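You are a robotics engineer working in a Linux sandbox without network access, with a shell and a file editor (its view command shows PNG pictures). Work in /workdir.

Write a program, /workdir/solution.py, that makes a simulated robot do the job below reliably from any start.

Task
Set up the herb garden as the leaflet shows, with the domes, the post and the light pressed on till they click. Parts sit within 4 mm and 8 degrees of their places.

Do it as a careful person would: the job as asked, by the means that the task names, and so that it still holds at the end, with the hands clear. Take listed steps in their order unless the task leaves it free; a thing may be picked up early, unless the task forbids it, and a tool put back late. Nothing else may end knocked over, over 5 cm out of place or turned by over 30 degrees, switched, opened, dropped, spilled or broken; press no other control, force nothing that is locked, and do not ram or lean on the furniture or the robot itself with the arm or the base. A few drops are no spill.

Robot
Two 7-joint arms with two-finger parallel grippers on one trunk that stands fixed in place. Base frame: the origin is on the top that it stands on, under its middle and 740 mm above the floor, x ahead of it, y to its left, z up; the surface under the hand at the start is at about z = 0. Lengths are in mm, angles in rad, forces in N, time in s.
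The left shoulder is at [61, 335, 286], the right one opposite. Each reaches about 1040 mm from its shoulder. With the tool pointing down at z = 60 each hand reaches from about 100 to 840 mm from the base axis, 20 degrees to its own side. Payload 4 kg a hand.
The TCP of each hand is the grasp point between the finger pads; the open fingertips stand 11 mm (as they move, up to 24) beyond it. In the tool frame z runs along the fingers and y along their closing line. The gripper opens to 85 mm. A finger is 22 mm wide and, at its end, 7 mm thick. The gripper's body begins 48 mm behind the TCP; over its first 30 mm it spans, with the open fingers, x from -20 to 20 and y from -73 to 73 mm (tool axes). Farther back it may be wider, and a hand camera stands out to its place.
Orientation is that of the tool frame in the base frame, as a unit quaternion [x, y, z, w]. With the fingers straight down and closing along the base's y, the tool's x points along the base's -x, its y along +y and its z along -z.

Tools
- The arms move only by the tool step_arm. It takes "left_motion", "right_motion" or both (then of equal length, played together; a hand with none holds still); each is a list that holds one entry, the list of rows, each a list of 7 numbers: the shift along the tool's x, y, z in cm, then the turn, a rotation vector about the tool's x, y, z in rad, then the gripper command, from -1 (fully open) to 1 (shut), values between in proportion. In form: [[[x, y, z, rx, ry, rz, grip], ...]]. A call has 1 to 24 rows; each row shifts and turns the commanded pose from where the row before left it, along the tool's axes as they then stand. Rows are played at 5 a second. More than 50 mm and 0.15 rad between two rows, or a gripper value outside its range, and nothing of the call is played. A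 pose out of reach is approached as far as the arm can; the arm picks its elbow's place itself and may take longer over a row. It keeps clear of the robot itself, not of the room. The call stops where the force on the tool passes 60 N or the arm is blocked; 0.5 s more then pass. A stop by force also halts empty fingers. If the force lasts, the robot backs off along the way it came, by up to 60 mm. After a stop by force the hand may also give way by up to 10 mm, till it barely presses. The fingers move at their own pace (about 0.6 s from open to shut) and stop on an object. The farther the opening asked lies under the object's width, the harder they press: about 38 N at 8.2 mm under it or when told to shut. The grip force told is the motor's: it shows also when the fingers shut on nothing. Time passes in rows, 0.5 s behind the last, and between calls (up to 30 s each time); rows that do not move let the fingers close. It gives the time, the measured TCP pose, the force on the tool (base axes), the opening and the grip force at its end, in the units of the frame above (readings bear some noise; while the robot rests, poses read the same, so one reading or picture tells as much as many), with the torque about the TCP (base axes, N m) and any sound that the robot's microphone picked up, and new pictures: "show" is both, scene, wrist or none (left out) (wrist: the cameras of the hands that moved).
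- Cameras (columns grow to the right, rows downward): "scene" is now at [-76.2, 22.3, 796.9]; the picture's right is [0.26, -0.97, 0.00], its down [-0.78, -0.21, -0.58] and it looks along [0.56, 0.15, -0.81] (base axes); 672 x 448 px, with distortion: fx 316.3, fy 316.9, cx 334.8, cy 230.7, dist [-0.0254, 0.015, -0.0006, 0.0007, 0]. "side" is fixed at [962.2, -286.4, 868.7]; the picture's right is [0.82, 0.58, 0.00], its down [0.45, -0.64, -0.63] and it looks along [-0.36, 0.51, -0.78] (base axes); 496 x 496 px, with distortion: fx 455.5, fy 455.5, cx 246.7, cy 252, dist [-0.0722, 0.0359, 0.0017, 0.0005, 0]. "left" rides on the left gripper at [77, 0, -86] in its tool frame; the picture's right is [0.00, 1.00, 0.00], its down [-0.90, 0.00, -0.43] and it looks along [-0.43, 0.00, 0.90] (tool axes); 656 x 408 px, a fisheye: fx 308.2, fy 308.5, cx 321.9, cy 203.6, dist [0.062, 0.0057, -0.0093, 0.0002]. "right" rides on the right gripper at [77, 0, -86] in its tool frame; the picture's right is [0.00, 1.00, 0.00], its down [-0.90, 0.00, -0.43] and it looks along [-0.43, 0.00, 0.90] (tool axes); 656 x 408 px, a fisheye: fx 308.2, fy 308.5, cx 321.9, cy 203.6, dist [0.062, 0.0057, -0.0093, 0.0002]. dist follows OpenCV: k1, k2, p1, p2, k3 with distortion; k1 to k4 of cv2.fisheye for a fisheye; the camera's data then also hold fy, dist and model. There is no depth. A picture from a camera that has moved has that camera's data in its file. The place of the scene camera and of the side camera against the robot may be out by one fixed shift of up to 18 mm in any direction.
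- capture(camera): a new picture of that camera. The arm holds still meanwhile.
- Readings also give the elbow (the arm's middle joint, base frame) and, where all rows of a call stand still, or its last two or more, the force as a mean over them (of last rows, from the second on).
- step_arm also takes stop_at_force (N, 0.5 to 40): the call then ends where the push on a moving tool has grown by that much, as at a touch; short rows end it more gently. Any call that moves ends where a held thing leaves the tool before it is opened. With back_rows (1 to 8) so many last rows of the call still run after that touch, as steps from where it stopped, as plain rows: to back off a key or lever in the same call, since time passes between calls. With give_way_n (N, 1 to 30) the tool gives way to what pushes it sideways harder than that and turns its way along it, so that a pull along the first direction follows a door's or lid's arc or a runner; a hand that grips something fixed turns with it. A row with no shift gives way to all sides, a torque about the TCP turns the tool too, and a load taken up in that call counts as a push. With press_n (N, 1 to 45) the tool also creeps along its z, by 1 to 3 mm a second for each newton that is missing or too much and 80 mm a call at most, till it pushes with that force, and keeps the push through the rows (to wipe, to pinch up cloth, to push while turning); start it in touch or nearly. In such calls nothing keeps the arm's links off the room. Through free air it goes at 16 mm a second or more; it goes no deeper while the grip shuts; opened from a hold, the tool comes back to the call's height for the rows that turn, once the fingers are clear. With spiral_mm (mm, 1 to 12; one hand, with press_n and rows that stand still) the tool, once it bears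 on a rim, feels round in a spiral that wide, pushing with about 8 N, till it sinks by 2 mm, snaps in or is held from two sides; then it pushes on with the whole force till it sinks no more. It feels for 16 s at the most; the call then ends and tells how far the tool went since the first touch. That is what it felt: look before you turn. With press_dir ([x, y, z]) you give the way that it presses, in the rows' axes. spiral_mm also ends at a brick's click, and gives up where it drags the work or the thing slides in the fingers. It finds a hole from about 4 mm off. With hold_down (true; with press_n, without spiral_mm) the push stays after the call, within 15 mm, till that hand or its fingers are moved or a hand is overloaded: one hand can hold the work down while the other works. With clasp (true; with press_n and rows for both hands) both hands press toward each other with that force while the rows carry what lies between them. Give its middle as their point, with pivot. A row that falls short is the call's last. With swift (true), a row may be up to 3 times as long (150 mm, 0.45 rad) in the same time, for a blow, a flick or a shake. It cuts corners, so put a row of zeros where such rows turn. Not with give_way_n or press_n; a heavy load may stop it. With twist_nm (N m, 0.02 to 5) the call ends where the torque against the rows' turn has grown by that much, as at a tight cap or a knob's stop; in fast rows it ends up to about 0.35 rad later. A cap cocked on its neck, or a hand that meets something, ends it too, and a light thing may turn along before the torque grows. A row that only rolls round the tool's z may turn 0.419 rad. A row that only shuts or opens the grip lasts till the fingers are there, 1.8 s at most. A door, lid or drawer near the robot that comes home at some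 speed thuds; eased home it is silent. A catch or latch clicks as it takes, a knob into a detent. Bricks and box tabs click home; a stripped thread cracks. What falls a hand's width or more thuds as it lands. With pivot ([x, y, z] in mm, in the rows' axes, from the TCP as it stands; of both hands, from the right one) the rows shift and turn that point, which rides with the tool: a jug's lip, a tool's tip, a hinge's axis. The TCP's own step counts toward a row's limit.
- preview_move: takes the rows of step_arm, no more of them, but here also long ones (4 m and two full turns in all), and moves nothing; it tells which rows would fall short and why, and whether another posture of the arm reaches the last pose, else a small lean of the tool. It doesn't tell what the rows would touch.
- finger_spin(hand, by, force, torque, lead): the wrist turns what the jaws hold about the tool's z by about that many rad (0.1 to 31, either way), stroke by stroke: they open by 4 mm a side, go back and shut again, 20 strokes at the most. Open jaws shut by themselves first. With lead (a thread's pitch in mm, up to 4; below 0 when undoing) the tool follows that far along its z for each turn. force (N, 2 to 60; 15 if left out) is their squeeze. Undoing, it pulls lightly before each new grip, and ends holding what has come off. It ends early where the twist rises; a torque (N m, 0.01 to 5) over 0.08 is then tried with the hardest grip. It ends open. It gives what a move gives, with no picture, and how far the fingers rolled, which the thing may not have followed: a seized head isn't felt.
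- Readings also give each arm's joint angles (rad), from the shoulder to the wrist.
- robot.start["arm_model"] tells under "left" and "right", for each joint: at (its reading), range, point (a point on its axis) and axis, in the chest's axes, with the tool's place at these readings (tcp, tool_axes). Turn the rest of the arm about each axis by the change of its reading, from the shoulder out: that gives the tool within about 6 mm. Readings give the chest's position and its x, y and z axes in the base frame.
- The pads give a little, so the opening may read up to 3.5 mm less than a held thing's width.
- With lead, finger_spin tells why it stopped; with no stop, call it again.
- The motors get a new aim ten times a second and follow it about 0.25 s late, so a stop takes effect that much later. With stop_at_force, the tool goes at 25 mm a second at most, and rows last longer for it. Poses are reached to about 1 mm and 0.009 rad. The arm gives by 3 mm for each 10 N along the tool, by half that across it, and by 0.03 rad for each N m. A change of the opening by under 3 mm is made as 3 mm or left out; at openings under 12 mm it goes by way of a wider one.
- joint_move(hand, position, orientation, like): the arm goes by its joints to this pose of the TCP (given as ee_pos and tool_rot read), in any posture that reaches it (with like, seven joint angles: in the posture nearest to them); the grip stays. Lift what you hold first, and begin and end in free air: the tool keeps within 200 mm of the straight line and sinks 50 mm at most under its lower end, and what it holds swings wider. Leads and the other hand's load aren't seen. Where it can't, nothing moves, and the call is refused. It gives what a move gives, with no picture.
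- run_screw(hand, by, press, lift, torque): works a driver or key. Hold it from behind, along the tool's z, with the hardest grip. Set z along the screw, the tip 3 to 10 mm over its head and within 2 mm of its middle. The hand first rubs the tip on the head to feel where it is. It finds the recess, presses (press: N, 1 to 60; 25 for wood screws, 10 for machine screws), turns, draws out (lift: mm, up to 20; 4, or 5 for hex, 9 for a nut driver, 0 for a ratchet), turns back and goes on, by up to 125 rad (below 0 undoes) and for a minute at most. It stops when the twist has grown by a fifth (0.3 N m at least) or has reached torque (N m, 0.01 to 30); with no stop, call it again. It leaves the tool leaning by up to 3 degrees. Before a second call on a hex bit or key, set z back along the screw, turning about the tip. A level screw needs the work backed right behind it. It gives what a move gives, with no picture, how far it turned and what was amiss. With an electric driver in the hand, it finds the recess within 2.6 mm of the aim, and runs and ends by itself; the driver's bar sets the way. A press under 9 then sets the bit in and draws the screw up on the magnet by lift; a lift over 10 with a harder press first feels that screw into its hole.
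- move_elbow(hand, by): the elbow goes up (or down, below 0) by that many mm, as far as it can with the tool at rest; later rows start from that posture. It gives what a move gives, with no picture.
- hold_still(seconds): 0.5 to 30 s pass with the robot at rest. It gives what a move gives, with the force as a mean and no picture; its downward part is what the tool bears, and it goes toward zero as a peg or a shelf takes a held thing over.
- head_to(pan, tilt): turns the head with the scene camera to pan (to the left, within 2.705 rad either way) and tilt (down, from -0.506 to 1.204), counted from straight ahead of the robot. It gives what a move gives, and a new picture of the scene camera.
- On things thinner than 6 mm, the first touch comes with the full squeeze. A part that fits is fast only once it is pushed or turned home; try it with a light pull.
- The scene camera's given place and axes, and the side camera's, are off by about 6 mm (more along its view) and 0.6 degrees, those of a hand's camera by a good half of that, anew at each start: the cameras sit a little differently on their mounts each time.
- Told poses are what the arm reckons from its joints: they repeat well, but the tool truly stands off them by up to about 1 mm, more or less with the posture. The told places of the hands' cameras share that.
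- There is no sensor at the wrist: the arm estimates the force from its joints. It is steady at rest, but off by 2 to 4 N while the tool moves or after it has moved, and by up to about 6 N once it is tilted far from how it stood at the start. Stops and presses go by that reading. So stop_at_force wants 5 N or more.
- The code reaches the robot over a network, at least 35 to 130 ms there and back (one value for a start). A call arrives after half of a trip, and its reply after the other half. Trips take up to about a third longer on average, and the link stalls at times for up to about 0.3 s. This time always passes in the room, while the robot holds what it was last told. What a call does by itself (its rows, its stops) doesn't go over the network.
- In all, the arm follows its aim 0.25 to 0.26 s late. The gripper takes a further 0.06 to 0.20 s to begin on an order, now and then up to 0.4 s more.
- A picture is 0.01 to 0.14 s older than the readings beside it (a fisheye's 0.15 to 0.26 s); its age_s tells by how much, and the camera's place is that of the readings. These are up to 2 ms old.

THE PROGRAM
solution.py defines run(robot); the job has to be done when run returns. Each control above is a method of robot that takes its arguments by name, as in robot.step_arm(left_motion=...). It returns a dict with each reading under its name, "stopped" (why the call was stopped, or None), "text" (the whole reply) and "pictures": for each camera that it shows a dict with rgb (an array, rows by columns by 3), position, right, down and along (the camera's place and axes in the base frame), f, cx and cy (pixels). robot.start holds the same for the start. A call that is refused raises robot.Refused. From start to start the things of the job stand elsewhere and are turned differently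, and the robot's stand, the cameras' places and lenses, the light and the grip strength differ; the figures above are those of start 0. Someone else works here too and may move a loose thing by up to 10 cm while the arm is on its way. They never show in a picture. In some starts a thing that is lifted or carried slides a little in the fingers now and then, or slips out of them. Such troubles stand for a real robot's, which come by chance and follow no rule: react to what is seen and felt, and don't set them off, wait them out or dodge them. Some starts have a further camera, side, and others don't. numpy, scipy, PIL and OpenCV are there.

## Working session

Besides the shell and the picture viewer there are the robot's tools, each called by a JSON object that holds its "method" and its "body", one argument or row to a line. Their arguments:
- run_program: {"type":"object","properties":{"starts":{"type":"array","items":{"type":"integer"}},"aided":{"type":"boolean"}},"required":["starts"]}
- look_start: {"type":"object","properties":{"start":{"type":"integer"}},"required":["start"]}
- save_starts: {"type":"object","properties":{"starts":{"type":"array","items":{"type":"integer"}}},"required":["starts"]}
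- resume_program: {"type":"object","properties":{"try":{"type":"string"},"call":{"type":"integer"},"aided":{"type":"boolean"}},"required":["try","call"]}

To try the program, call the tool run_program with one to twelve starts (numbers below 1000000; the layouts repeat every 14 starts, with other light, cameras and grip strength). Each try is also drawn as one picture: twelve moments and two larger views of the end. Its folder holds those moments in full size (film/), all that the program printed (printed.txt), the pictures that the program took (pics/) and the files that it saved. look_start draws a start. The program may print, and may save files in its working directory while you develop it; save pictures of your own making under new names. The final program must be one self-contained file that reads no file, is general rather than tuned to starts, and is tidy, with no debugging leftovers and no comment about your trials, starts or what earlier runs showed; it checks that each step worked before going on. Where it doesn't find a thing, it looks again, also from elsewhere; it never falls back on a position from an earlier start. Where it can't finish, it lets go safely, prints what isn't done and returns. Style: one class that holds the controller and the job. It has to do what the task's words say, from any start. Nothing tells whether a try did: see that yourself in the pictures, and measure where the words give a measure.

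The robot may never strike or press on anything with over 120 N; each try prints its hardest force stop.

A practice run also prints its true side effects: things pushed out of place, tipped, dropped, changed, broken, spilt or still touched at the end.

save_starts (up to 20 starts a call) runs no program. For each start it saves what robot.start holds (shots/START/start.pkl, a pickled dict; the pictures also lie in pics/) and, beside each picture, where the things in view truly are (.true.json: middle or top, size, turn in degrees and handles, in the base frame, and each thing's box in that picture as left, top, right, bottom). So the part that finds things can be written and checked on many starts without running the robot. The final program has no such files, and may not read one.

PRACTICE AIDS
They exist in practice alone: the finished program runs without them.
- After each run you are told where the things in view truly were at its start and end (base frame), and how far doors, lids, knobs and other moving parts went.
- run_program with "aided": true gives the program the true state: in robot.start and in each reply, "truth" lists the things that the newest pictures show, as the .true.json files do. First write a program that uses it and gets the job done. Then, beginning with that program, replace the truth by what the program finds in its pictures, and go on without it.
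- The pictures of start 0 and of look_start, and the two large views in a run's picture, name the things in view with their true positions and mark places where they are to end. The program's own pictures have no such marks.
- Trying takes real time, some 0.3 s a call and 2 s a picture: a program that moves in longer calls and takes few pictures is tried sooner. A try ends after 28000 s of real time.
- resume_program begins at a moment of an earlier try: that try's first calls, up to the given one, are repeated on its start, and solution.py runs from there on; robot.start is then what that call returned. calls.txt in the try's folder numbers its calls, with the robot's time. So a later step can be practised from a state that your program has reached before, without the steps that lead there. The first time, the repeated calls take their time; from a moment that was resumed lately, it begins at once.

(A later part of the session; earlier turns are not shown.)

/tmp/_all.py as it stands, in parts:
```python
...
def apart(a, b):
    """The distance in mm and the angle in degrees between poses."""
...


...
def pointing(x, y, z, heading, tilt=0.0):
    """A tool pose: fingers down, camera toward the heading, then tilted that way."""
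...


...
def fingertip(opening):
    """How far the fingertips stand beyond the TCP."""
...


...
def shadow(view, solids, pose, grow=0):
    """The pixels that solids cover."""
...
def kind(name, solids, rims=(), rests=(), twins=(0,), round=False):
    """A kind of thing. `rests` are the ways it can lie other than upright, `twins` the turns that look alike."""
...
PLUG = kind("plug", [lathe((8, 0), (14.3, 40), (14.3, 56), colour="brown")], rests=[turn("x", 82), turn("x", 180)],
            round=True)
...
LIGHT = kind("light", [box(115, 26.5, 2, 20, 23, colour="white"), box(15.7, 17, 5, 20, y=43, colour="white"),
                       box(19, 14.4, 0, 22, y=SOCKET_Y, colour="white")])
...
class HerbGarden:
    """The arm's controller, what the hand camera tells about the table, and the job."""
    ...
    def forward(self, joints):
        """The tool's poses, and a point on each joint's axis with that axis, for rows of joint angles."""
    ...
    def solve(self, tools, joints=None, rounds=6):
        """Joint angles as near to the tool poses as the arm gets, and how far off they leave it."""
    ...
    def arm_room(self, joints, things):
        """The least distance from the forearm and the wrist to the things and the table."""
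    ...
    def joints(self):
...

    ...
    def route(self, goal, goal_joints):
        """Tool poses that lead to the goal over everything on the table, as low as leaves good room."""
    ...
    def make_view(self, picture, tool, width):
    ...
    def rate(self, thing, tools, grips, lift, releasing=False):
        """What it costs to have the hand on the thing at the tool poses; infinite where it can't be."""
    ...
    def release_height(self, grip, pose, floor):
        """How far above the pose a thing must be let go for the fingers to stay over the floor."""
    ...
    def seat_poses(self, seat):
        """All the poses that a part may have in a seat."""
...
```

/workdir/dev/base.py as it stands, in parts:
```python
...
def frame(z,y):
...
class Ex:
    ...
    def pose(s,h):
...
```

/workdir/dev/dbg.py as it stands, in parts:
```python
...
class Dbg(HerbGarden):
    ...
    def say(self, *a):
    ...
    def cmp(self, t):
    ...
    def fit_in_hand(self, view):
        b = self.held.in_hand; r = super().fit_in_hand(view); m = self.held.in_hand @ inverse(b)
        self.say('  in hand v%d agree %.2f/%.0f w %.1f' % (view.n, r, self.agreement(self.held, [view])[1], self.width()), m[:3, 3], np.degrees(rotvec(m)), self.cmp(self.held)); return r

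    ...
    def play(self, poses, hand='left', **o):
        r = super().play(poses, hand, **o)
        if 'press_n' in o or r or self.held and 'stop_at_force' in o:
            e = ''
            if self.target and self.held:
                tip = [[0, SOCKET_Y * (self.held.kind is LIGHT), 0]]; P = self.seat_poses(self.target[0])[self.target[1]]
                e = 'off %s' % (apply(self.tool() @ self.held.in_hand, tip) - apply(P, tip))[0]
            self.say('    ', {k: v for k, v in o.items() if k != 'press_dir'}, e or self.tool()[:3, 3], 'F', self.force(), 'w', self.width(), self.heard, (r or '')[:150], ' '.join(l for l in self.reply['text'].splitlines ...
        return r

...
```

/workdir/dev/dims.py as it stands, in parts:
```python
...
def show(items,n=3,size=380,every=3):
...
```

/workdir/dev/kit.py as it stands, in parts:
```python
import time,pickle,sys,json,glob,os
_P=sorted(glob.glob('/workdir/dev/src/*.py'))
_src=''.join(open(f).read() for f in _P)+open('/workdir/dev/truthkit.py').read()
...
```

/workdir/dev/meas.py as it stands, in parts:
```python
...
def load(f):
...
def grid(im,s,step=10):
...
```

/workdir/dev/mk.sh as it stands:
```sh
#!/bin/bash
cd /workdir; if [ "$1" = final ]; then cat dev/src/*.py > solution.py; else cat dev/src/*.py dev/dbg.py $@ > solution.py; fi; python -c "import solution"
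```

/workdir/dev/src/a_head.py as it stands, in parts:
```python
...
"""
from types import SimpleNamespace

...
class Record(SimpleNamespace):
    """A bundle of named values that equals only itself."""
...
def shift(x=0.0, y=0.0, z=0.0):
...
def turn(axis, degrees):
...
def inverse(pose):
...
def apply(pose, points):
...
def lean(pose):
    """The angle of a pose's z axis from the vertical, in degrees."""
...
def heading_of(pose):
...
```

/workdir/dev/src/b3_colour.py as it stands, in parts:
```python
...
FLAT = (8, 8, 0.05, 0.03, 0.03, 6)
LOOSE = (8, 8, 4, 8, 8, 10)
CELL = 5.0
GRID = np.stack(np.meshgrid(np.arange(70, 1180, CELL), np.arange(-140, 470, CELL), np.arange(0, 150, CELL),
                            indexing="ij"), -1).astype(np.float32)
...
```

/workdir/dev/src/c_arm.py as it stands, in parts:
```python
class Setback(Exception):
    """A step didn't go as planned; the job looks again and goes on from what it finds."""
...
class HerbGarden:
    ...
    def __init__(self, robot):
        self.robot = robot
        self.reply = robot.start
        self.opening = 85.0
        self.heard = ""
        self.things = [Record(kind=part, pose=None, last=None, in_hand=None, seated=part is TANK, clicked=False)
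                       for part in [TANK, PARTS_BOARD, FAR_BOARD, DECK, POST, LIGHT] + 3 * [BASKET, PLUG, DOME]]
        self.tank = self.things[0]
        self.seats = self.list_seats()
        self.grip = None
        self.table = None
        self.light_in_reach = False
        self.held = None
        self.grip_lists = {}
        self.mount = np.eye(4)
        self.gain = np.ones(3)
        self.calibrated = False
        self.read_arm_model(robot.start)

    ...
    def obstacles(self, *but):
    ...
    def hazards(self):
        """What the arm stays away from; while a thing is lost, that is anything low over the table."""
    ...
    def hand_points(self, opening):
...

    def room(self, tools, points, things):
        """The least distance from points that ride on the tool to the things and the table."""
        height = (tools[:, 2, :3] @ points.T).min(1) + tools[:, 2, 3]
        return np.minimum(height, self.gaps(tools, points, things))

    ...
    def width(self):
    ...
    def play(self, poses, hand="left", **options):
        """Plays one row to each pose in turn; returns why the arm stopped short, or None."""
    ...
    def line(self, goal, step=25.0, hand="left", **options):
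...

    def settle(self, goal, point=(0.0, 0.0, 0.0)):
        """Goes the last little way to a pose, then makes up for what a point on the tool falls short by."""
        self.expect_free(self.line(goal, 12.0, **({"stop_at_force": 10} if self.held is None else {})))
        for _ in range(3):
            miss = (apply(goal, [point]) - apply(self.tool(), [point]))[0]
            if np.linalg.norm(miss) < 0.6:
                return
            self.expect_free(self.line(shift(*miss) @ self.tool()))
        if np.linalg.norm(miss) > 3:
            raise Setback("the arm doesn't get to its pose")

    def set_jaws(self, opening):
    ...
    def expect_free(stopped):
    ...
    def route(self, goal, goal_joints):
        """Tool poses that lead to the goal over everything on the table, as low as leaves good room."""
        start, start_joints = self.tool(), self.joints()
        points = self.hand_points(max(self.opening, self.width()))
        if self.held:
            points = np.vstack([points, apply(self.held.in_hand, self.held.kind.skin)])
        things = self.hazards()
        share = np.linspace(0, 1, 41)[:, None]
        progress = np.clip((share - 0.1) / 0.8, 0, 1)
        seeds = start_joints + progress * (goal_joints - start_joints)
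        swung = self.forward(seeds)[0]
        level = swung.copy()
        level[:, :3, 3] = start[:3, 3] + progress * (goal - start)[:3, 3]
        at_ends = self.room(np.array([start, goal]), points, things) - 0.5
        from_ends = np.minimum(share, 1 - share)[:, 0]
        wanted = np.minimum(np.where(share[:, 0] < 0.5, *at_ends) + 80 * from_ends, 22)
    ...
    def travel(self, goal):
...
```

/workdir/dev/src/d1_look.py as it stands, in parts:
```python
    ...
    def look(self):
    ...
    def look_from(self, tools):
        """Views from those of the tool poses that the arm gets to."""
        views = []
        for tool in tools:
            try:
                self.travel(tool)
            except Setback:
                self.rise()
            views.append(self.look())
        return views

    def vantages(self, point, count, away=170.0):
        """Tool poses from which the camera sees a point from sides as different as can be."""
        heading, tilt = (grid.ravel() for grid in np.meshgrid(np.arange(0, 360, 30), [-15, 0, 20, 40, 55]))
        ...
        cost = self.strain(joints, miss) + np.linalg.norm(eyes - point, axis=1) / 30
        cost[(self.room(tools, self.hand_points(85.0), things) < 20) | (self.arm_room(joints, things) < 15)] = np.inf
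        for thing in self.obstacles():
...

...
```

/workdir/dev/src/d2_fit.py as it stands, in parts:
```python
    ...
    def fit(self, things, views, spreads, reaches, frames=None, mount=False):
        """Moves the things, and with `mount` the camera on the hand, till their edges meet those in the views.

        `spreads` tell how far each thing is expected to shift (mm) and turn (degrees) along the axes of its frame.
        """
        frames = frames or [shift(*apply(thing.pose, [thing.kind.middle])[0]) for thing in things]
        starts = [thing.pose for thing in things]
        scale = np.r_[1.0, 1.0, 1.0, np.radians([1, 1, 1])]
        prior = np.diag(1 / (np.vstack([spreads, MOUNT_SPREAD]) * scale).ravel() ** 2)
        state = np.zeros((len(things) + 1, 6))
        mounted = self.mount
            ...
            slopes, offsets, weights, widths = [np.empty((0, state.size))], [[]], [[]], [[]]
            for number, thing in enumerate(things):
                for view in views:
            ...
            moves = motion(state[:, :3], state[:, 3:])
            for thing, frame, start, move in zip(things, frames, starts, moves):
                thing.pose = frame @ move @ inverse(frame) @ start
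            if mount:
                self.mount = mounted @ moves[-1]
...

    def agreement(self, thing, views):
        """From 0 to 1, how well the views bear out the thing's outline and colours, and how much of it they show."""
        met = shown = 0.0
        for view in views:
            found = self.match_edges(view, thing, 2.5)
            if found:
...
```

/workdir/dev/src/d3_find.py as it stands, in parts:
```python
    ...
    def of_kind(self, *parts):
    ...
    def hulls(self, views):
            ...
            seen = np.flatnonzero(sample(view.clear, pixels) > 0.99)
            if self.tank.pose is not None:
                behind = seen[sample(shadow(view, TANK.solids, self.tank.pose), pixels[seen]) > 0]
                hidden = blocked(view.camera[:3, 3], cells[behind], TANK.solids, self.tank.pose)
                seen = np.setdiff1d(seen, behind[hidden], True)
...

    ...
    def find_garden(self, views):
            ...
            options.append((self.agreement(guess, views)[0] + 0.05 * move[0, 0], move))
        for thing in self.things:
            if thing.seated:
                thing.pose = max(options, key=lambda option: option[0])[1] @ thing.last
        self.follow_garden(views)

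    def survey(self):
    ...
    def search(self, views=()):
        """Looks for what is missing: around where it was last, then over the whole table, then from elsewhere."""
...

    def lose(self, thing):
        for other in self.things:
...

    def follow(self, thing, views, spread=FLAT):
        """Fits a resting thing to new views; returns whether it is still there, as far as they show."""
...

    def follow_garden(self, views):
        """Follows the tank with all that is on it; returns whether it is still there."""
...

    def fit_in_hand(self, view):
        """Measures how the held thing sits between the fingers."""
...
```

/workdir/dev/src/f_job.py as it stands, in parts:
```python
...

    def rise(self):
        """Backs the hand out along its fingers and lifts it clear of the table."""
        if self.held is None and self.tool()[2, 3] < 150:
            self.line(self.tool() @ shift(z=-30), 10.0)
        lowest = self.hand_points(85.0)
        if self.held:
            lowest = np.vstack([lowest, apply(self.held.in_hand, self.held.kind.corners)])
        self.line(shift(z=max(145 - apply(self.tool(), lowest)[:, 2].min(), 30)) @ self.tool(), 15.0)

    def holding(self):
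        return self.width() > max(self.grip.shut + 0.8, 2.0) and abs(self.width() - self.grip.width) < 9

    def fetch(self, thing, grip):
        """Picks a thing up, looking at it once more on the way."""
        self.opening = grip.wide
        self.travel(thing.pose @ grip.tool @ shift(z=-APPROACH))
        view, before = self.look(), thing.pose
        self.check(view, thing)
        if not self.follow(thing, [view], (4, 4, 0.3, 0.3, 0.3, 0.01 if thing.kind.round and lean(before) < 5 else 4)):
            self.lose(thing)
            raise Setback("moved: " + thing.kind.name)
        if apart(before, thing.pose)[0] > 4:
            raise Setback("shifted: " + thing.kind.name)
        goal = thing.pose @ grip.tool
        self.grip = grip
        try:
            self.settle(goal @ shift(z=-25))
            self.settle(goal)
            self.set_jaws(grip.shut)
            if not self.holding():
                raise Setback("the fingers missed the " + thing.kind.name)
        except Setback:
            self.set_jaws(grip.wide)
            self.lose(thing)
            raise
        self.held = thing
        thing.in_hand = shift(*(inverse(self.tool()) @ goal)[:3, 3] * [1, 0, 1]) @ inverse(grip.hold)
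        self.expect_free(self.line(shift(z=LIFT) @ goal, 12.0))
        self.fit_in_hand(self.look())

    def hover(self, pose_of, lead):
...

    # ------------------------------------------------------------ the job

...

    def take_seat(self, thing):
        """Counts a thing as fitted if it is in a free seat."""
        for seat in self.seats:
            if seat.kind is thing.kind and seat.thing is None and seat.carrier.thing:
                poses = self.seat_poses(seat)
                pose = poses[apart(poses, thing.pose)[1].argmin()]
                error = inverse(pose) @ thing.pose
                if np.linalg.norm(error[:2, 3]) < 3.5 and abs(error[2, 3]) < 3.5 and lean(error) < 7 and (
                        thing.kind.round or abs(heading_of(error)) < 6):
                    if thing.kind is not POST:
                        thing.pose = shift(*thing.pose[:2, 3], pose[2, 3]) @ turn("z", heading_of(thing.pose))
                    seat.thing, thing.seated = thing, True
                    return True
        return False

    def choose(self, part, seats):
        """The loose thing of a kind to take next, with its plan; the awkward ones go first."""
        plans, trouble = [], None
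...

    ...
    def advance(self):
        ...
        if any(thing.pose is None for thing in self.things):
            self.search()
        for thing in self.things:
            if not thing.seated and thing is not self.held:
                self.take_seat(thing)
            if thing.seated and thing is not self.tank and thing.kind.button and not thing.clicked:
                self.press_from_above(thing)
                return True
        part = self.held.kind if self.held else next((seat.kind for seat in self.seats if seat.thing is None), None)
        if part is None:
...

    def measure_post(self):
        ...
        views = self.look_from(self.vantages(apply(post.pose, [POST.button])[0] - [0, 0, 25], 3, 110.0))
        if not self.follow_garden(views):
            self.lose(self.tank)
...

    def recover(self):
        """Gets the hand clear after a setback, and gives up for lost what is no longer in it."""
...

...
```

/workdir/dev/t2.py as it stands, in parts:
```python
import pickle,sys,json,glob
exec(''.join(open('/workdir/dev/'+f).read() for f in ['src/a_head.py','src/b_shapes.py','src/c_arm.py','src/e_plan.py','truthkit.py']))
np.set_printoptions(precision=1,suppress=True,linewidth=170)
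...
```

{"method": "resume_program", "body": {
  "try": "016_start8",
  "call": 180,
  "aided": true
}}

```text
start 8: the program ran to its end; ended at 287 s after 1 calls; force stops 0; side effects: none; picture: runs/018_start8/film.png
truly, at the start (base frame, mm): herb garden tank middle [558.0, 177.0, 39.0], turned -83.0 degrees; grow deck middle [821.0, 218.0, 22.0], turned -91.0 degrees; grow basket middle [352.0, 302.0, 36.0], turned 71.0 degrees; peat plug middle [187.0, 364.0, 28.0], turned -5.0 degrees; grow basket middle [369.0, 202.0, 36.0], turned -180.0 degrees; peat plug middle [297.0, 202.0, 38.0], turned -180.0 degrees; grow basket middle [394.0, 104.0, 36.0], turned -120.0 degrees; peat plug middle [327.0, 120.0, 38.0], turned 179.0 degrees; grow dome middle [248.0, 329.0, 25.0], turned 20.0 degrees; grow dome middle [229.0, 202.0, 25.0], turned -180.0 degrees; grow dome middle [229.0, 112.0, 25.0], turned -180.0 degrees; lamp post middle [171.0, 202.0, 24.0], turned 0.0 degrees; grow light middle [1027.0, 222.0, 21.0], turned -165.0 degrees; herb garden leaflet middle [586.0, -89.0, 133.0], turned -178.0 degrees; herb garden parts board middle [275.0, 202.0, 12.0], turned -180.0 degrees
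truly, at the end (base frame, mm): herb garden tank middle [558.0, 177.0, 39.0], turned -83.0 degrees; grow deck middle [542.0, 175.0, 84.0], turned -83.0 degrees; grow basket middle [542.0, 174.0, 69.0], turned 17.0 degrees; peat plug middle [530.0, 259.0, 74.0], turned -154.0 degrees; grow basket middle [553.0, 90.0, 69.0], turned 151.0 degrees; peat plug middle [297.0, 202.0, 38.0], turned -180.0 degrees; grow basket middle [531.0, 259.0, 69.0], turned -131.0 degrees; peat plug middle [343.0, 213.0, 23.0], turned 171.0 degrees; grow dome middle [248.0, 329.0, 25.0], turned 20.0 degrees; grow dome middle [229.0, 202.0, 25.0], turned -180.0 degrees; grow dome middle [229.0, 112.0, 25.0], turned -180.0 degrees; lamp post middle [171.0, 202.0, 24.0], turned 0.0 degrees; grow light middle [853.0, 290.0, 21.0], turned -121.0 degrees; herb garden parts board middle [275.0, 202.0, 12.0], turned -180.0 degrees; herb garden leaflet middle [586.0, -89.0, 133.0], turned -178.0 degrees
[324.0, 120.4, 101.7] [-0.8, -0.1, 1.9] 48.7 None
[([530.0, 259.0, 74.0], 0), ([297.0, 202.0, 38.0], 0), ([343.0, 213.0, 23.0], 82)]
```

```bash
cd /workdir && cp -r dev/src dev/src_v1 && python - <<'E'
import re
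def sub(f, a, b, n=1):
    p='dev/src/'+f; s=open(p).read(); assert s.count(a)>=1, (f,a); 
    if n==1: assert s.count(a)==1,(f,a,s.count(a))
    open(p,'w').write(s.replace(a,b))
# fit: one spread for several things = one body
sub('d2_fit.py','''        `spreads` tell how far each thing is expected to shift (mm) and turn (degrees) along the axes of its frame.
        """
        frames = frames or [shift(*apply(thing.pose, [thing.kind.middle])[0]) for thing in things]
''','''        `spreads` tell how far each thing is expected to shift (mm) and turn (degrees) along the axes of its frame.
        Things that share a single spread move as one body.
        """
        frames = frames or [shift(*apply(thing.pose, [thing.kind.middle])[0]) for thing in things]
        numbers = np.minimum(np.arange(len(things)), len(spreads) - 1)
''')
sub('d2_fit.py','state = np.zeros((len(things) + 1, 6))','state = np.zeros((len(spreads) + 1, 6))')
sub('d2_fit.py','for number, thing in enumerate(things):','for number, thing in zip(numbers, things):')
sub('d2_fit.py','''            for thing, frame, start, move in zip(things, frames, starts, moves):
                thing.pose = frame @ move @ inverse(frame) @ start
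''','''            for number, thing, start in zip(numbers, things, starts):
                thing.pose = frames[number] @ moves[number] @ inverse(frames[number]) @ start
''')
sub('d2_fit.py','''    def agreement(self, thing, views):
        """From 0 to 1, how well the views bear out the thing's outline and colours, and how much of it they show."""
        met = shown = 0.0
        for view in views:
''','''    def agreement(self, things, views):
        """From 0 to 1, how well the views bear out the things' outlines and colours, and how much they show."""
        met = shown = 0.0
        for thing, view in product(things, views):
''')
sub('a_head.py','from types import','from itertools import product\nfrom types import')
p='dev/src/d3_find.py'; s=open(p).read()
s=re.sub(r'self\.agreement\((\w+), ', r'self.agreement([\1], ', s); open(p,'w').write(s)
E
cat > /tmp/t1.py <<'E'
exec(open('/workdir/dev/kit.py').read())
def restore(d,n):
    r=pickle.load(open(f'{d}/v{n:03d}.pkl','rb')); st=r['state']
    g=HerbGarden(Record(start=pickle.load(open(d+'/start.pkl','rb'))))
    g.mount,g.gain,g.table,g.reply,g.calibrated=st['mount'],st['gain'],st['table'],st['reply'],True
    for t,u in zip(g.things,st['things']):
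        for k in ('pose','last','in_hand','seated','clicked'): setattr(t,k,u[k])
    g.held=g.things[st['held']] if st['held'] is not None else None
    for s,i in zip(g.seats,st['seats']): s.thing=g.things[i] if i is not None else None
    g.grip=Record(**st['grip']) if st['grip'] else None; g.opening=st['opening']
    return g,g.make_view(r['pictures']['left'],r['tool'],r['w']),r
d='/workdir/runs/016_start8'
g0,_,_=restore(d,16)
for n in list(range(12,56)):
    g,v,r=restore(d,n)
    g.tank.pose=restore(d,12)[0].tank.pose
    if g.seats[0].thing: 
        g.seats[0].thing.pose=g.tank.pose@shift(z=72)@turn('z',180)
        for s in g.seats[1:]:
            if s.thing: s.thing.pose=g.seat_poses(s)[0]
    G=[t for t in g.things if t.seated]; b=g.tank.pose
    a0=g.agreement(G,[v]); g.fit(G,[v],[(1.5,1.5,.7,.05,.05,.3)],(5,3,2)); a1=g.agreement(G,[v])
    out=''
    for s in g.seats[4:7]:
        if s.carrier.thing:
            t=s.thing or Record(kind=PLUG,pose=g.seat_poses(s)[0]); p=t.pose
            g.fit([t],[v],[(1,1,2,2,2,.01)],(4,2.5,2)); out+=' %s %.2f/%2.0f'%('F' if s.thing else 'e',*g.agreement([t],[v])); t.pose=p
    print(n,'lean %3.0f'%(180-lean(v.tool)),'%.2f -> %.2f/%3.0f'%(a0[0],*a1),(g.tank.pose-b)[:3,3],'%.2f'%(heading_of(g.tank.pose)-heading_of(b)),out)
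E
sed -n '/^def restore/,/return g,g.make/p' /tmp/t1.py >> dev/kit.py; python /tmp/t1.py
```

```text
12 lean  16 0.00 -> 0.00/  0 [0. 0. 0.] 0.00 
13 lean  16 0.00 -> 0.00/  0 [0. 0. 0.] 0.00 
14 lean  16 0.71 -> 0.77/ 30 [-0.02 -0.93  0.06] -0.04 
15 lean  16 0.66 -> 0.70/ 56 [ 0.34 -0.73  0.07] -0.04 
16 lean  40 0.00 -> 0.00/  0 [0. 0. 0.] 0.00 
17 lean  40 0.00 -> 0.00/  0 [0. 0. 0.] 0.00 
18 lean  41 0.86 -> 0.86/ 12 [-0.31 -0.21  0.05] 0.02 
19 lean  41 0.82 -> 0.84/ 14 [-0.24 -0.36  0.01] 0.02 
20 lean   0 0.82 -> 0.90/ 82 [ 0.99  0.27 -0.09] 0.07 
21 lean   0 0.86 -> 0.89/ 80 [ 0.76  0.36 -0.08] 0.08 
22 lean   1 0.79 -> 0.80/140 [0.34 0.24 0.09] 0.11 
23 lean   2 0.81 -> 0.81/140 [0.28 0.19 0.16] 0.11 
24 lean  10 0.75 -> 0.78/ 14 [0.28 0.05 0.01] -0.07  e 0.00/ 0
25 lean  10 0.00 -> 0.00/  0 [0. 0. 0.] 0.00  e 0.00/ 0
26 lean  10 0.82 -> 0.83/200 [ 0.22 -0.01  0.36] 0.21  e 0.48/20
27 lean  11 0.80 -> 0.81/210 [ 0.36 -0.07  0.49] 0.21  e 0.45/20
28 lean   0 0.81 -> 0.84/205 [0.71 0.2  0.05] 0.13  e 0.00/ 0 e 0.43/15
29 lean   0 0.76 -> 0.83/196 [0.9  0.09 0.26] 0.12  e 0.00/ 0 e 0.36/11
30 lean   2 0.83 -> 0.86/150 [-0.08 -0.86 -0.08] 0.18  e 0.00/ 0 e 0.50/18
31 lean   2 0.86 -> 0.88/157 [-0.18 -0.51  0.21] 0.20  e 0.00/ 0 e 0.50/19
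32 lean  50 0.00 -> 0.00/  0 [0. 0. 0.] 0.00  e 0.00/ 0 e 0.00/ 0 e 0.00/ 0
33 lean  50 0.00 -> 0.00/  0 [0. 0. 0.] 0.00  e 0.00/ 0 e 0.00/ 0 e 0.00/ 0
34 lean  50 0.75 -> 0.82/206 [ 0.53 -0.35  0.81] 0.06  e 0.00/ 0 e 0.44/20 e 0.35/16
35 lean  51 0.65 -> 0.79/240 [1.35 0.13 0.93] 0.06  e 0.24/ 3 e 0.36/15 e 0.82/11
36 lean   0 0.67 -> 0.88/ 80 [ 1.77  0.67 -0.04] 0.05  e 0.00/ 0 e 0.00/ 0 F 0.00/ 0
37 lean   0 0.78 -> 0.85/143 [ 1.42  0.27 -0.42] 0.10  e 0.00/ 0 e 0.00/ 0 F 0.74/ 9
38 lean  15 0.63 -> 0.77/119 [1.98 0.35 0.38] 0.05  e 0.32/ 5 e 0.27/ 4 F 0.00/ 0
39 lean  55 0.75 -> 0.81/180 [ 0.9  -1.   -0.51] 0.02  e 0.37/ 8 e 0.34/10 F 0.00/ 0
40 lean  15 0.69 -> 0.79/221 [ 2.15  0.42 -0.11] 0.13  e 0.39/ 8 e 0.30/ 7 F 0.44/ 2
41 lean  20 0.85 -> 0.89/ 10 [ 0.37 -0.07  0.01] -0.02  e 0.00/ 0 e 0.00/ 0 F 0.00/ 0
42 lean  20 0.00 -> 0.00/  0 [0. 0. 0.] 0.00  e 0.00/ 0 e 0.00/ 0 F 0.00/ 0
43 lean  20 0.77 -> 0.80/326 [-0.03 -0.55  0.3 ] 0.31  e 0.43/17 e 0.44/11 F 0.86/11
44 lean  20 0.75 -> 0.78/360 [-0.36 -0.61  0.46] 0.20  e 0.45/15 e 0.90/13 F 0.83/10
45 lean  15 0.56 -> 0.83/ 97 [ 2.53 -0.32 -0.16] 0.09  e 0.00/ 0 F 0.00/ 0 F 0.00/ 0
46 lean  15 0.57 -> 0.84/ 70 [ 2.83 -0.27  0.1 ] -0.01  e 0.00/ 0 F 0.00/ 0 F 0.00/ 0
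47 lean  80 0.52 -> 0.70/204 [1.48 0.01 1.41] 0.15  e 0.04/15 F 0.79/14 F 0.83/11
48 lean  80 0.65 -> 0.83/163 [-0.09 -0.11  1.43] -0.04  e 0.81/ 7 F 0.67/ 8 F 0.56/ 7
49 lean  80 0.76 -> 0.77/ 32 [ 0.42 -0.42  0.01] -0.02  e 0.00/ 0 F 0.00/ 0 F 0.79/ 9
50 lean  80 0.00 -> 0.00/  0 [0. 0. 0.] 0.00  e 0.00/ 0 F 0.00/ 0 F 0.00/ 0
51 lean  80 0.00 -> 0.00/  0 [0. 0. 0.] 0.00  e 0.00/ 0 F 0.00/ 0 F 0.00/ 0
52 lean  80 0.00 -> 0.00/  0 [0. 0. 0.] 0.00  e 0.00/ 0 F 0.00/ 0 F 0.00/ 0
53 lean  40 0.77 -> 0.82/258 [ 0.22 -1.07 -0.51] 0.12  e 0.68/ 9 F 0.78/10 F 0.83/12
54 lean   0 0.77 -> 0.82/270 [ 1.7   0.01 -1.09] 0.17  e 0.74/10 F 0.77/ 9 F 0.77/ 8
55 lean  15 0.60 -> 0.75/175 [ 2.35 -1.28 -0.07] 0.10  e 0.24/ 2 F 0.72/ 8 F 0.68/ 3
```

```bash
cd /workdir && python - <<'E'
def cut(f, a, b, new):
    p='dev/src/'+f; s=open(p).read(); i=s.index(a); j=s.index(b,i) if b else len(s)
    open(p,'w').write(s[:i]+new+s[j:])
def sub(f, a, b):
    p='dev/src/'+f; s=open(p).read(); assert s.count(a)==1,(f,a,s.count(a)); open(p,'w').write(s.replace(a,b))

cut('d3_find.py','    def lose(self, thing):','    def fit_in_hand', '''    def garden(self):
        return [thing for thing in self.things if thing.seated]

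    def lose(self, thing):
        for other in self.garden() if thing.seated else [thing]:
            if other.pose is not None:
                other.last, other.pose = other.pose, None

    def follow(self, things, views, spread=FLAT, least=0.5):
        """Fits things, as one body, to new views; returns whether they are there, or None if too little shows."""
        before = [thing.pose for thing in things]
        if self.agreement(things, views)[1] < 5 * len(things) ** 0.8:
            return None
        self.fit(things, views, [spread], (np.clip(2 * spread[0], 4, 10), 4, 2.5, 2))
        there = bool(self.agreement(things, views)[0] > least)
        for thing, pose in zip(things, before) if not there else ():
            thing.pose = pose
        return there

    def measure_garden(self):
        """Looks at the tank and all that is on it from several sides."""
        views = self.look_from(self.vantages(apply(self.tank.pose, [[0, 20, DECK_TOP]])[0], 3))
        if not self.follow(self.garden(), views):
            self.lose(self.tank)
            raise Setback("the tank has been moved")
        return views

    def check(self, view, *but):
        """Makes sure that what a view shows is where it was; returns how the garden stands off its place in it.

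        That small offset is the error of the arm's posture there, so it holds for what the hand does next.
        """
        garden = self.garden()
        before = [thing.pose for thing in garden]
        gone = [self.tank] if self.follow(garden, [view], STEADY) is False else []
        offset = self.tank.pose @ inverse(before[0])
        for thing, pose in zip(garden, before):
            thing.pose = pose
        for thing in self.obstacles(*but, *garden)[:-1]:
            agreement, shown = self.agreement([thing], [view])
            if agreement < 0.3 and shown > max(12, thing.kind.radius / 3):
                pose = thing.pose
                gone += [thing] * (not self.follow([thing], [view], STEADY, 0.45))
                thing.pose = pose
        for thing in gone:
            self.lose(thing)
        if gone:
            raise Setback("moved: " + ", ".join(thing.kind.name for thing in gone))
        if apart(before[0], offset @ before[0])[0] > 4.5:
            self.garden_measured = False
            raise Setback("the tank has shifted")
        return offset

''')
sub('b3_colour.py','LOOSE = (8, 8, 4, 8, 8, 10)\n','LOOSE = (8, 8, 4, 8, 8, 10)\nSTEADY = (1.5, 1.5, 0.7, 0.05, 0.05, 0.3)\n')
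sub('c_arm.py','        self.light_in_reach = False\n','        self.light_in_reach = False\n        self.garden_measured = True\n')
sub('d3_find.py','''        for thing in self.things:
            if thing.seated:
                thing.pose = max(options, key=lambda option: option[0])[1] @ thing.last
        self.follow_garden(views)
''','''        for thing in self.garden():
            thing.pose = max(options, key=lambda option: option[0])[1] @ thing.last
        self.follow(self.garden(), views)

    def find_in_seats(self, views):
        """Looks for missing parts in the free seats."""
        for seat in self.seats:
            thing = next((thing for thing in self.of_kind(seat.kind) if thing.pose is None), None)
            if thing and seat.thing is None and seat.carrier.thing:
                thing.pose = self.seat_poses(seat)[0]
                if not (self.follow([thing], views, IN_SEAT, 0.62) and self.take_seat(thing)):
                    thing.pose = None
''')
sub('b3_colour.py','STEADY =','IN_SEAT = (1.5, 1.5, 3, 2, 2, 2)\nSTEADY =')
sub('d3_find.py','''        if self.tank.pose is not None:
            hulls, middle =''','''        if self.tank.pose is not None:
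            self.find_in_seats(views)
            hulls, middle =''')
sub('d1_look.py','''            views.append(self.look())
''','''            views.append(self.look())
            if self.held:
                views[-1].clear *= shadow(views[-1], self.held.kind.solids, self.held.pose, 5) == 0
''')
sub('d1_look.py','''        cost[(self.room(tools, self.hand_points(85.0), things) < 20) |''','''        cost[(self.room(tools, self.moving_points(85.0), things) < 20) |''')
sub('c_arm.py','''    def room(self, tools''','''    def moving_points(self, opening):
        """Points that cover the hand and what it holds."""
        load = [apply(self.held.in_hand, self.held.kind.skin)] if self.held else []
        return np.vstack([self.hand_points(opening)] + load)

    def room(self, tools''')
sub('c_arm.py','''        points = self.hand_points(max(self.opening, self.width()))
        if self.held:
            points = np.vstack([points, apply(self.held.in_hand, self.held.kind.skin)])
        things = self.hazards()
''','''        points, things = self.moving_points(max(self.opening, self.width())), self.hazards()
''')

cut('f_job.py','    def rise(self):','    # ------------------------------------------------------------ the job','''    def rise(self):
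        """Backs the hand out along its fingers and lifts it clear of the table."""
        if self.held is None and self.tool()[2, 3] < 150:
            self.line(self.tool() @ shift(z=-30), 10.0)
        lowest = apply(self.tool(), self.moving_points(85.0))[:, 2].min()
        self.line(shift(z=max(145 - lowest, 30)) @ self.tool(), 15.0)

    def holding(self):
        return self.width() > max(self.grip.shut + 0.8, 2.0) and abs(self.width() - self.grip.width) < 9

    def expect_holding(self):
        if not self.holding():
            raise Setback("the " + self.held.kind.name + " slipped out")

    def sight(self, thing):
        """Looks at a thing that the hand is about to take."""
        view, before = self.look(), thing.pose
        self.check(view, thing)
        spin = 0.01 if thing.kind.round and lean(before) < 5 else 4
        if self.follow([thing], [view], (4, 4, 0.3, 0.3, 0.3, spin)) is False:
            self.lose(thing)
            raise Setback("moved: " + thing.kind.name)
        if np.linalg.norm(apply(thing.pose - before, [thing.kind.middle])) > 5:
            raise Setback("the " + thing.kind.name + " has shifted")

    def fetch(self, thing, grip):
        """Picks a thing up, looking at it twice on the way in."""
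        self.opening, self.grip = grip.wide, grip
        self.travel(thing.pose @ grip.tool @ shift(z=-APPROACH))
        self.sight(thing)
        self.settle(thing.pose @ grip.tool @ shift(z=-22), tolerance=2.0)
        self.sight(thing)
        goal = thing.pose @ grip.tool
        try:
            self.settle(goal)
            self.set_jaws(grip.shut)
            if not self.holding():
                raise Setback("the fingers missed the " + thing.kind.name)
        except Setback:
            self.set_jaws(grip.wide)
            self.lose(thing)
            raise
        self.held = thing
        thing.in_hand = shift(*(inverse(self.tool()) @ goal)[:3, 3] * [1, 0, 1]) @ inverse(grip.hold)
        self.expect_free(self.line(shift(z=LIFT) @ goal, 12.0))
        self.inspect()

    def inspect(self):
        """Looks at the held thing and past it; returns the garden's offset in that view."""
        view = self.look()
        self.expect_holding()
        self.fit_in_hand(view)
        return self.check(view)

    def let_go(self):
        thing, grip = self.held, self.grip
        thing.pose = self.tool() @ thing.in_hand
        self.set_jaws(min(grip.width + 12, grip.wide))
        self.held = None
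        self.line(self.tool() @ shift(z=-APPROACH), 12.0)

    def set_down(self, spot):
        """Stands the held thing on a spot."""
        thing = self.held
        self.travel(shift(z=LIFT) @ spot @ inverse(thing.in_hand))
        self.inspect()
        goal = spot @ inverse(thing.in_hand)
        self.settle(shift(z=8) @ goal, tolerance=2.0)
        self.line(shift(z=-4) @ goal, 3.0, stop_at_force=6)
        self.let_go()
        thing.pose = shift(*thing.pose[:2, 3], spot[2, 3]) @ turn("z", heading_of(thing.pose))
        if not self.follow([thing], [self.look()], (3, 3, 0.3, 0.3, 0.3, 3)):
            self.lose(thing)
            raise Setback("the " + thing.kind.name + " didn't stay")

    def press(self, force, rows, **options):
        """Pushes straight down; returns whether something clicked."""
        self.heard = ""
        self.play([self.tool()] * rows, press_n=force, press_dir=(-self.tool()[2, :3]).tolist(), **options)
        return "snap" in self.heard or "click" in self.heard

    def insert(self, seat, index):
        """Puts the held thing into its seat, presses it home and lets go."""
        thing, part = self.held, self.held.kind
        pose = self.seat_poses(seat)[index]
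        self.travel(shift(z=part.lead) @ pose @ inverse(thing.in_hand))
        offset = self.inspect()
        goal = offset @ pose @ inverse(thing.in_hand)
        tip = apply(thing.in_hand, [[0, SOCKET_Y * (part is LIGHT), 0]])[0]
        drop = float(self.release_height(Record(hold=inverse(thing.in_hand), width=self.grip.width), pose,
                                         pose[2, 3] + part.ledge))
        entered = drop + max(0.55 * part.entry + 1, 4)

        def height():
            return (apply(self.tool(), [tip]) - apply(goal, [tip]))[0, 2]

        self.settle(shift(z=part.entry + 6) @ goal, tip)
        self.line(shift(z=(drop or -3) - height()) @ self.tool(), 4.0, stop_at_force=7)
        if part.push:
            if height() > 3:
                thing.clicked = self.press(10, 8)
            if height() > entered and not thing.clicked:
                thing.clicked = self.press(12, 2, spiral_mm=4)
            for force in (part.push, min(part.push + 10, 45)) if part.button and height() < entered else ():
                thing.clicked = thing.clicked or self.press(force, 6)
            self.press(3, 4)
        if not thing.clicked:
            self.expect_holding()
            if height() > entered:
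                self.line(shift(z=part.lead) @ goal, 10.0)
                raise Setback("the " + part.name + " doesn't go in")
            self.check(self.look())
        self.let_go()
        thing.pose = pose
        self.confirm(thing)

    def confirm(self, thing):
        """Makes sure that a part that has just been let go is in its seat."""
        view = self.look()
        offset = self.check(view, thing)
        thing.pose = offset @ thing.pose
        there = self.follow([thing], [view], IN_SEAT, 0.6)
        thing.pose = inverse(offset) @ thing.pose
        if not (there and self.take_seat(thing)):
            self.lose(thing)

    def press_from_above(self, thing):
        """Presses a part that is in its seat with the shut fingers till it clicks."""
        top = apply(thing.pose, [thing.kind.button])[0]
        heading, tilt = (grid.ravel() for grid in np.meshgrid(np.arange(0, 360, 15), [0, 10, 20]))
        tools = pointing(*top, heading, tilt) @ shift(z=-fingertip(0.0) - 1)
        cost = self.rate(thing, tools, [Record(width=0.0, wide=0.0)] * len(tools), LIFT) + tilt
        if not np.isfinite(cost).any():
            raise Setback("the " + thing.kind.name + " can't be pressed")
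        self.opening = 0.0
        self.travel(shift(z=LIFT) @ tools[cost.argmin()])
        tool = self.check(self.look()) @ tools[cost.argmin()]
        self.settle(shift(z=thing.kind.entry) @ tool)
        self.line(shift(z=-4) @ tool, 3.0, stop_at_force=6)
        thing.clicked = self.press(min(thing.kind.push + 8, 45), 8)
        self.press(3, 4)
        thing.clicked = thing.clicked or self.tool()[2, 3] < tool[2, 3] + 0.5
        self.line(shift(z=LIFT) @ self.tool(), 12.0)
        if not thing.clicked:
            raise Setback("the " + thing.kind.name + " doesn't click")

''')
sub('c_arm.py','def settle(self, goal, point=(0.0, 0.0, 0.0)):','def settle(self, goal, point=(0.0, 0.0, 0.0), tolerance=0.6):')
sub('c_arm.py','if np.linalg.norm(miss) < 0.6:','if np.linalg.norm(miss) < tolerance:')
cut('f_job.py','    def take_seat(self, thing):','    def choose(','''    def take_seat(self, thing):
        """Counts a thing as fitted if it is in a free seat; one that has yet to click may stand a little high."""
        for seat in self.seats:
            if seat.kind is thing.kind and seat.thing is None and seat.carrier.thing:
                poses = self.seat_poses(seat)
                pose = poses[apart(poses, thing.pose)[1].argmin()]
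                error = inverse(pose) @ thing.pose
                foot = apply(error, [[0, SOCKET_Y * (thing.kind is LIGHT), 0]])[0] - [0, SOCKET_Y * (thing.kind is LIGHT), 0]
                high = 0.55 * thing.kind.entry + 2 if thing.kind.button else 3.5
                if np.linalg.norm(foot[:2]) < 3.5 and -3.5 < foot[2] < high and lean(error) < 7 and (
                        thing.kind.round or abs(heading_of(error)) < 6):
                    seat.thing, thing.seated, thing.pose = thing, True, pose
                    self.garden_measured &= thing.kind is not DECK
                    return True
        return False

''')
sub('f_job.py','''            self.search()
        for thing in self.things:
''','''            self.search()
        if not self.garden_measured:
            views = self.measure_garden()
            if len(self.garden()) == 2:
                self.fit(self.garden(), views, [FLAT, FLAT], (2.5, 2))
            self.garden_measured = True
        for thing in self.things:
''')
cut('f_job.py','        if not self.follow_garden(views):','    def recover','''        if not self.follow([thing for thing in self.garden() if thing is not post], views, STEADY):
            self.lose(self.tank)
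            raise Setback("the tank has been moved")
        post.pose = self.seat_poses(self.seats[-2])[0]
        self.fit([post], views, [(0.5, 0.5, 0.5, 0.7, 0.7, 1.5)], (4, 2.5, 1.5, 1.5), [post.pose @ shift(z=15)])

''')
s=open('dev/dbg.py').read()
i=s.index('    def follow(self'); j=s.index('    def fit_in_hand')
s=s[:i]+'''    def follow(self, things, views, *a):
        thing = things[0]; b = thing.pose; a0 = self.agreement(things, views); r = super().follow(things, views, *a); d = apart(b, thing.pose)
        if r is False or not thing.seated or len(views) > 1 or self.target: self.say('  follow v%d' % views[-1].n, r, 'agree %.2f->%.2f/%.0f moved %s %.1f' % (a0[0], *self.agreement(things, views), (thing.pose - b)[:3, 3], d[1]), self.cmp(thing) if not thing.seated or len(views) > 1 else 'garden')
        return r

'''+s[j:]
s=s.replace('self.agreement(self.held, [view])','self.agreement([self.held], [view])').replace("(r or '')[:150]","(r or '')[:90]")
open('dev/dbg.py','w').write(s)
E
dev/mk.sh
```

```text
(no output)
```

{"method": "run_program", "body": {
  "starts": [8],
  "aided": true
}}

```text
start 8: the program ran to its end; ended at 162 s after 86 calls; force stops 0; side effects: none; picture: runs/019_start8/film.png
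truly, at the start (base frame, mm): herb garden tank middle [558.0, 177.0, 39.0], turned -83.0 degrees; grow deck middle [821.0, 218.0, 22.0], turned -91.0 degrees; grow basket middle [352.0, 302.0, 36.0], turned 71.0 degrees; peat plug middle [187.0, 364.0, 28.0], turned -5.0 degrees; grow basket middle [369.0, 202.0, 36.0], turned -180.0 degrees; peat plug middle [297.0, 202.0, 38.0], turned -180.0 degrees; grow basket middle [394.0, 104.0, 36.0], turned -120.0 degrees; peat plug middle [327.0, 120.0, 38.0], turned 179.0 degrees; grow dome middle [248.0, 329.0, 25.0], turned 20.0 degrees; grow dome middle [229.0, 202.0, 25.0], turned -180.0 degrees; grow dome middle [229.0, 112.0, 25.0], turned -180.0 degrees; lamp post middle [171.0, 202.0, 24.0], turned 0.0 degrees; grow light middle [1027.0, 222.0, 21.0], turned -165.0 degrees; herb garden leaflet middle [586.0, -89.0, 133.0], turned -178.0 degrees; herb garden parts board middle [275.0, 202.0, 12.0], turned -180.0 degrees
truly, at the end (base frame, mm): herb garden tank middle [558.0, 177.0, 39.0], turned -83.0 degrees; grow deck middle [542.0, 175.0, 84.0], turned -83.0 degrees; grow basket middle [352.0, 302.0, 36.0], turned 71.0 degrees; peat plug middle [187.0, 364.0, 28.0], turned -5.0 degrees; grow basket middle [369.0, 202.0, 36.0], turned -180.0 degrees; peat plug middle [297.0, 202.0, 38.0], turned -180.0 degrees; grow basket middle [394.0, 104.0, 36.0], turned -120.0 degrees; peat plug middle [327.0, 120.0, 38.0], turned 179.0 degrees; grow dome middle [248.0, 329.0, 25.0], turned 20.0 degrees; grow dome middle [229.0, 202.0, 25.0], turned -180.0 degrees; grow dome middle [229.0, 112.0, 25.0], turned -180.0 degrees; lamp post middle [171.0, 202.0, 24.0], turned 0.0 degrees; grow light middle [1027.0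, 222.0, 21.0], turned -165.0 degrees; herb garden leaflet middle [586.0, -89.0, 133.0], turned -178.0 degrees; herb garden parts board middle [275.0, 202.0, 12.0], turned -180.0 degrees
Setback: no clear way for the arm
Setback: no clear way for the arm
Setback: no clear way for the arm
Setback: no clear way for the arm
Setback: no clear way for the arm
Setback: no clear way for the arm
Stopping: debug limit
Not done: basket, basket, basket, plug, plug, plug, dome, dome, dome, post, light | sim 162 real 104
```

```bash
cd /workdir && tail -n +17 runs/019_start8/log.txt | cut -c1-200
```

```text
  64.2    basket at [349.7 302.7  36. ] tilt 0.0 yaw 79.4 | err [ 0.3  0.9 -0. ] true tilt 0 yaw 71
  64.2    plug at [294.7 202.2  38. ] tilt 0.0 yaw -51.9 | err [ 0.3  0.3 -0. ] true tilt 0 yaw -180
  64.2    dome at [245.4 329.3  24.5] tilt 0.0 yaw 160.0 | err [ 0.   0.4 -0.5] true tilt 0 yaw 20
  64.2 choose 0.1s cost 2.4 
  64.2 FETCH deck at [819.2 217.1  21.5] tilt 0.0 yaw 89.3 | err [ 0.7 -0.7 -0.6] true tilt 0 yaw -91 grip at [43.   6.9 39.1] lean 16 head -1 w 5.0
 100.2   follow v12 True agree 0.83->0.85/124 moved [ 0.3 -0.   0.3] 0.2 deck at [819.5 217.1  21.8] tilt 0.2 yaw 89.3 | err [ 1.1 -0.7 -0.3] true tilt 0 yaw -91
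 103.4   follow v13 True agree 0.77->0.79/120 moved [-0.   0.2  0.3] 0.1 deck at [819.5 217.3  22.1] tilt 0.3 yaw 89.3 | err [ 1.1 -0.6  0. ] true tilt 0 yaw -91
 109.6   in hand v14 agree 0.87/120 w 4.8 [ 0.2 -0.2 -0.7] [0.5 0.4 0.1] deck at [818.4 218.   66.2] tilt 0.3 yaw 89.6 | err [-0.  -0.9  1.2] true tilt 0 yaw -90
 109.6 INSERT deck 0 lean 16 head 7
 114.2   in hand v15 agree 0.84/120 w 4.8 [ 0.1 -0.1 -0.2] [0.2 0.  0.1] deck at [539.2 176.1 117.6] tilt 0.4 yaw 97.1 | err [-0.2 -0.7  0.6] true tilt 0 yaw -83
 114.2   follow v15 True agree 0.71->0.76/30 moved [ 0.5 -0.7  0.1] 0.0 garden
 119.5      {'stop_at_force': 7} off [ 0.5 -0.7  0.8] F [-1.9 -0.9  1.1] w 4.8  stopped in row 4 (left hand): the force on the tool changed by as much as was asked; the c 
 120.9      {'press_n': 3} off [ 0.3 -0.5  0.7] F [-1.3 -0.5  1. ] w 4.8   
 122.0   follow v16 True agree 0.71->0.79/34 moved [ 0.  -0.9  0.1] 0.0 garden
 126.0   follow v17 True agree 0.74->0.79/31 moved [ 0.  -0.8  0. ] 0.0 garden
 126.0   follow v17 True agree 0.82->0.84/121 moved [0.2 0.3 0.2] 0.4 deck at [539.7 174.4  83.8] tilt 0.4 yaw 97.0 | err [ 0.3 -0.5 -0.3] true tilt 0 yaw -83
 138.2   follow v20 True agree 0.80->0.80/492 moved [-0.  -0.1 -0. ] 0.0 tank at [555.4 176.7  39. ] tilt 0.0 yaw -82.9 | err [-0.  -0.1 -0. ] true tilt 0 yaw -83
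 138.2 choose 1.4s cost 16.0 spot
 138.2 FETCH light at [1025.2  221.8   21. ] tilt 0.0 yaw -164.9 | err [ 0.8 -0.  -0. ] true tilt 0 yaw -165 grip at [83.3 -0.  25.4] lean 40 head 15 w 54.0
Setback: no clear way for the arm
 142.9 choose 1.5s cost 16.0 spot
 142.9 FETCH light at [1025.2  221.8   21. ] tilt 0.0 yaw -164.9 | err [ 0.8 -0.  -0. ] true tilt 0 yaw -165 grip at [83.3 -0.  25.4] lean 40 head 15 w 54.0
Setback: no clear way for the arm
 147.2 choose 1.4s cost 16.0 spot
 147.2 FETCH light at [1025.2  221.8   21. ] tilt 0.0 yaw -164.9 | err [ 0.8 -0.  -0. ] true tilt 0 yaw -165 grip at [83.3 -0.  25.4] lean 40 head 15 w 54.0
Setback: no clear way for the arm
 151.3 choose 1.4s cost 16.0 spot
 151.3 FETCH light at [1025.2  221.8   21. ] tilt 0.0 yaw -164.9 | err [ 0.8 -0.  -0. ] true tilt 0 yaw -165 grip at [83.3 -0.  25.4] lean 40 head 15 w 54.0
Setback: no clear way for the arm
 155.4 choose 1.3s cost 16.0 spot
 155.4 FETCH light at [1025.2  221.8   21. ] tilt 0.0 yaw -164.9 | err [ 0.8 -0.  -0. ] true tilt 0 yaw -165 grip at [83.3 -0.  25.4] lean 40 head 15 w 54.0
Setback: no clear way for the arm
 159.6 choose 1.3s cost 16.0 spot
 159.6 FETCH light at [1025.2  221.8   21. ] tilt 0.0 yaw -164.9 | err [ 0.8 -0.  -0. ] true tilt 0 yaw -165 grip at [83.3 -0.  25.4] lean 40 head 15 w 54.0
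Setback: no clear way for the arm
Stopping: debug limit
Not done: basket, basket, basket, plug, plug, plug, dome, dome, dome, post, light
```

```bash
cd /workdir && cat >> dev/kit.py <<'E'
def restore_plan(d,n):
    st=pickle.load(open(f'{d}/plan{n:03d}.pkl','rb'))
    g=HerbGarden(Record(start=pickle.load(open(d+'/start.pkl','rb'))))
    g.mount,g.gain,g.table,g.reply,g.calibrated=st['mount'],st['gain'],st['table'],st['reply'],True
    for t,u in zip(g.things,st['things']):
        for k in ('pose','last','in_hand','seated','clicked'): setattr(t,k,u[k])
    g.held=g.things[st['held']] if st['held'] is not None else None
    for s,i in zip(g.seats,st['seats']): s.thing=g.things[i] if i is not None else None
    g.grip=Record(**st['grip']) if st['grip'] else None; g.opening=st['opening']
    return g
E
cat > /tmp/t2.py <<'E'
exec(open('/workdir/dev/kit.py').read())
g=restore_plan('/workdir/runs/019_start8',21)
print(g.tool()[:3,3],180-lean(g.tool()),heading_of(g.tool()),g.joints(),g.limits)
seat=g.seats[-1]
th,plan=g.choose(LIGHT,g.seat_poses(seat))
goal=th.pose@plan.grip.tool@shift(z=-55)
print(g.solve(goal[None]), g.solve(g.tool()[None]))
for n in range(17,21):
    r=pickle.load(open(f'/workdir/runs/019_start8/v{n:03d}.pkl','rb')); print(r['tool'][:3,3],180-lean(r['tool']),heading_of(r['tool']),r['state']['reply']['left_joint angles'],g.solve(r['tool'][None])[0])
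E
python /tmp/t2.py
```

```text
[388.6  79.6 370.1] 54.74816598662129 29.673574822722454 [ 2.1   0.42  1.15  1.8   0.62  1.18 -1.77] [[-3.05 -2.2  -3.05  0.03 -3.05 -2.04 -3.05]
 [ 3.05  2.2   3.05  2.53  3.05  2.04  3.05]]
(array([[ 0.24,  1.17, -0.  ,  0.85,  0.61,  0.58, -0.93]]), array([0.])) (array([[ 1.29,  0.27,  0.  ,  1.77,  0.92,  1.48, -2.08]]), array([0.]))
[513.  214.9 163.5] 15.975123400607288 6.814111932344132 [0.628, 0.398, 0.419, 1.948, -0.129, 0.565, -0.278] [[ 0.31  0.38 -0.    1.94  0.2   0.57 -0.58]]
[501.7 177.8 242.7] 20.148624777096643 0.24025650188979314 [0.78, 0.243, 0.442, 1.887, 0.03, 0.707, -0.391] [[ 0.42  0.24  0.    1.87  0.22  0.72 -0.57]]
[597.5 199.2 245.7] 15.225376799469956 30.06964906666658 [0.304, 0.812, 0.403, 0.892, -0.421, 1.716, -0.522] [[ 0.15  0.8   0.    0.88 -0.16  1.67 -0.67]]
[388.3  79.  218.7] 54.91025704875774 29.824178569035293 [1.962, 0.709, 1.011, 2.019, 0.534, 0.801, -1.99] [[ 1.29  0.52  0.    1.99  1.01  1.21 -2.48]]
```

```bash
cd /workdir && cat >> /tmp/t2.py <<'E'
things=g.hazards()
print('arm room start',[ (t.kind.name,g.arm_room(g.joints()[None],[t])[0]) for t in things if g.arm_room(g.joints()[None],[t])[0]<29], g.forward(g.joints()[None])[1][0])
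gj=g.solve(goal[None])[0]
print('arm room goal',[ (t.kind.name,g.arm_room(gj,[t])[0]) for t in things if g.arm_room(gj,[t])[0]<29])
try: print(len(g.route(goal,gj[0])))
except Setback as e: print(e)
E
python /tmp/t2.py | tail -12
```

```text
[501.7 177.8 242.7] 20.148624777096643 0.24025650188979314 [0.78, 0.243, 0.442, 1.887, 0.03, 0.707, -0.391] [[ 0.42  0.24  0.    1.87  0.22  0.72 -0.57]]
[597.5 199.2 245.7] 15.225376799469956 30.06964906666658 [0.304, 0.812, 0.403, 0.892, -0.421, 1.716, -0.522] [[ 0.15  0.8   0.    0.88 -0.16  1.67 -0.67]]
[388.3  79.  218.7] 54.91025704875774 29.824178569035293 [1.962, 0.709, 1.011, 2.019, 0.534, 0.801, -1.99] [[ 1.29  0.52  0.    1.99  1.01  1.21 -2.48]]
arm room start [('keep-out', np.float64(6.28116890879609))] [[ 59.9  329.9  157.4 ]
 [ 64.5  327.14 285.7 ]
 [ 26.32 249.74 477.69]
 [-22.34 172.14 667.17]
 [103.78  26.17 588.02]
 [170.3  -46.39 548.91]
 [288.47  21.88 451.79]]
arm room goal []
no clear way for the arm
```

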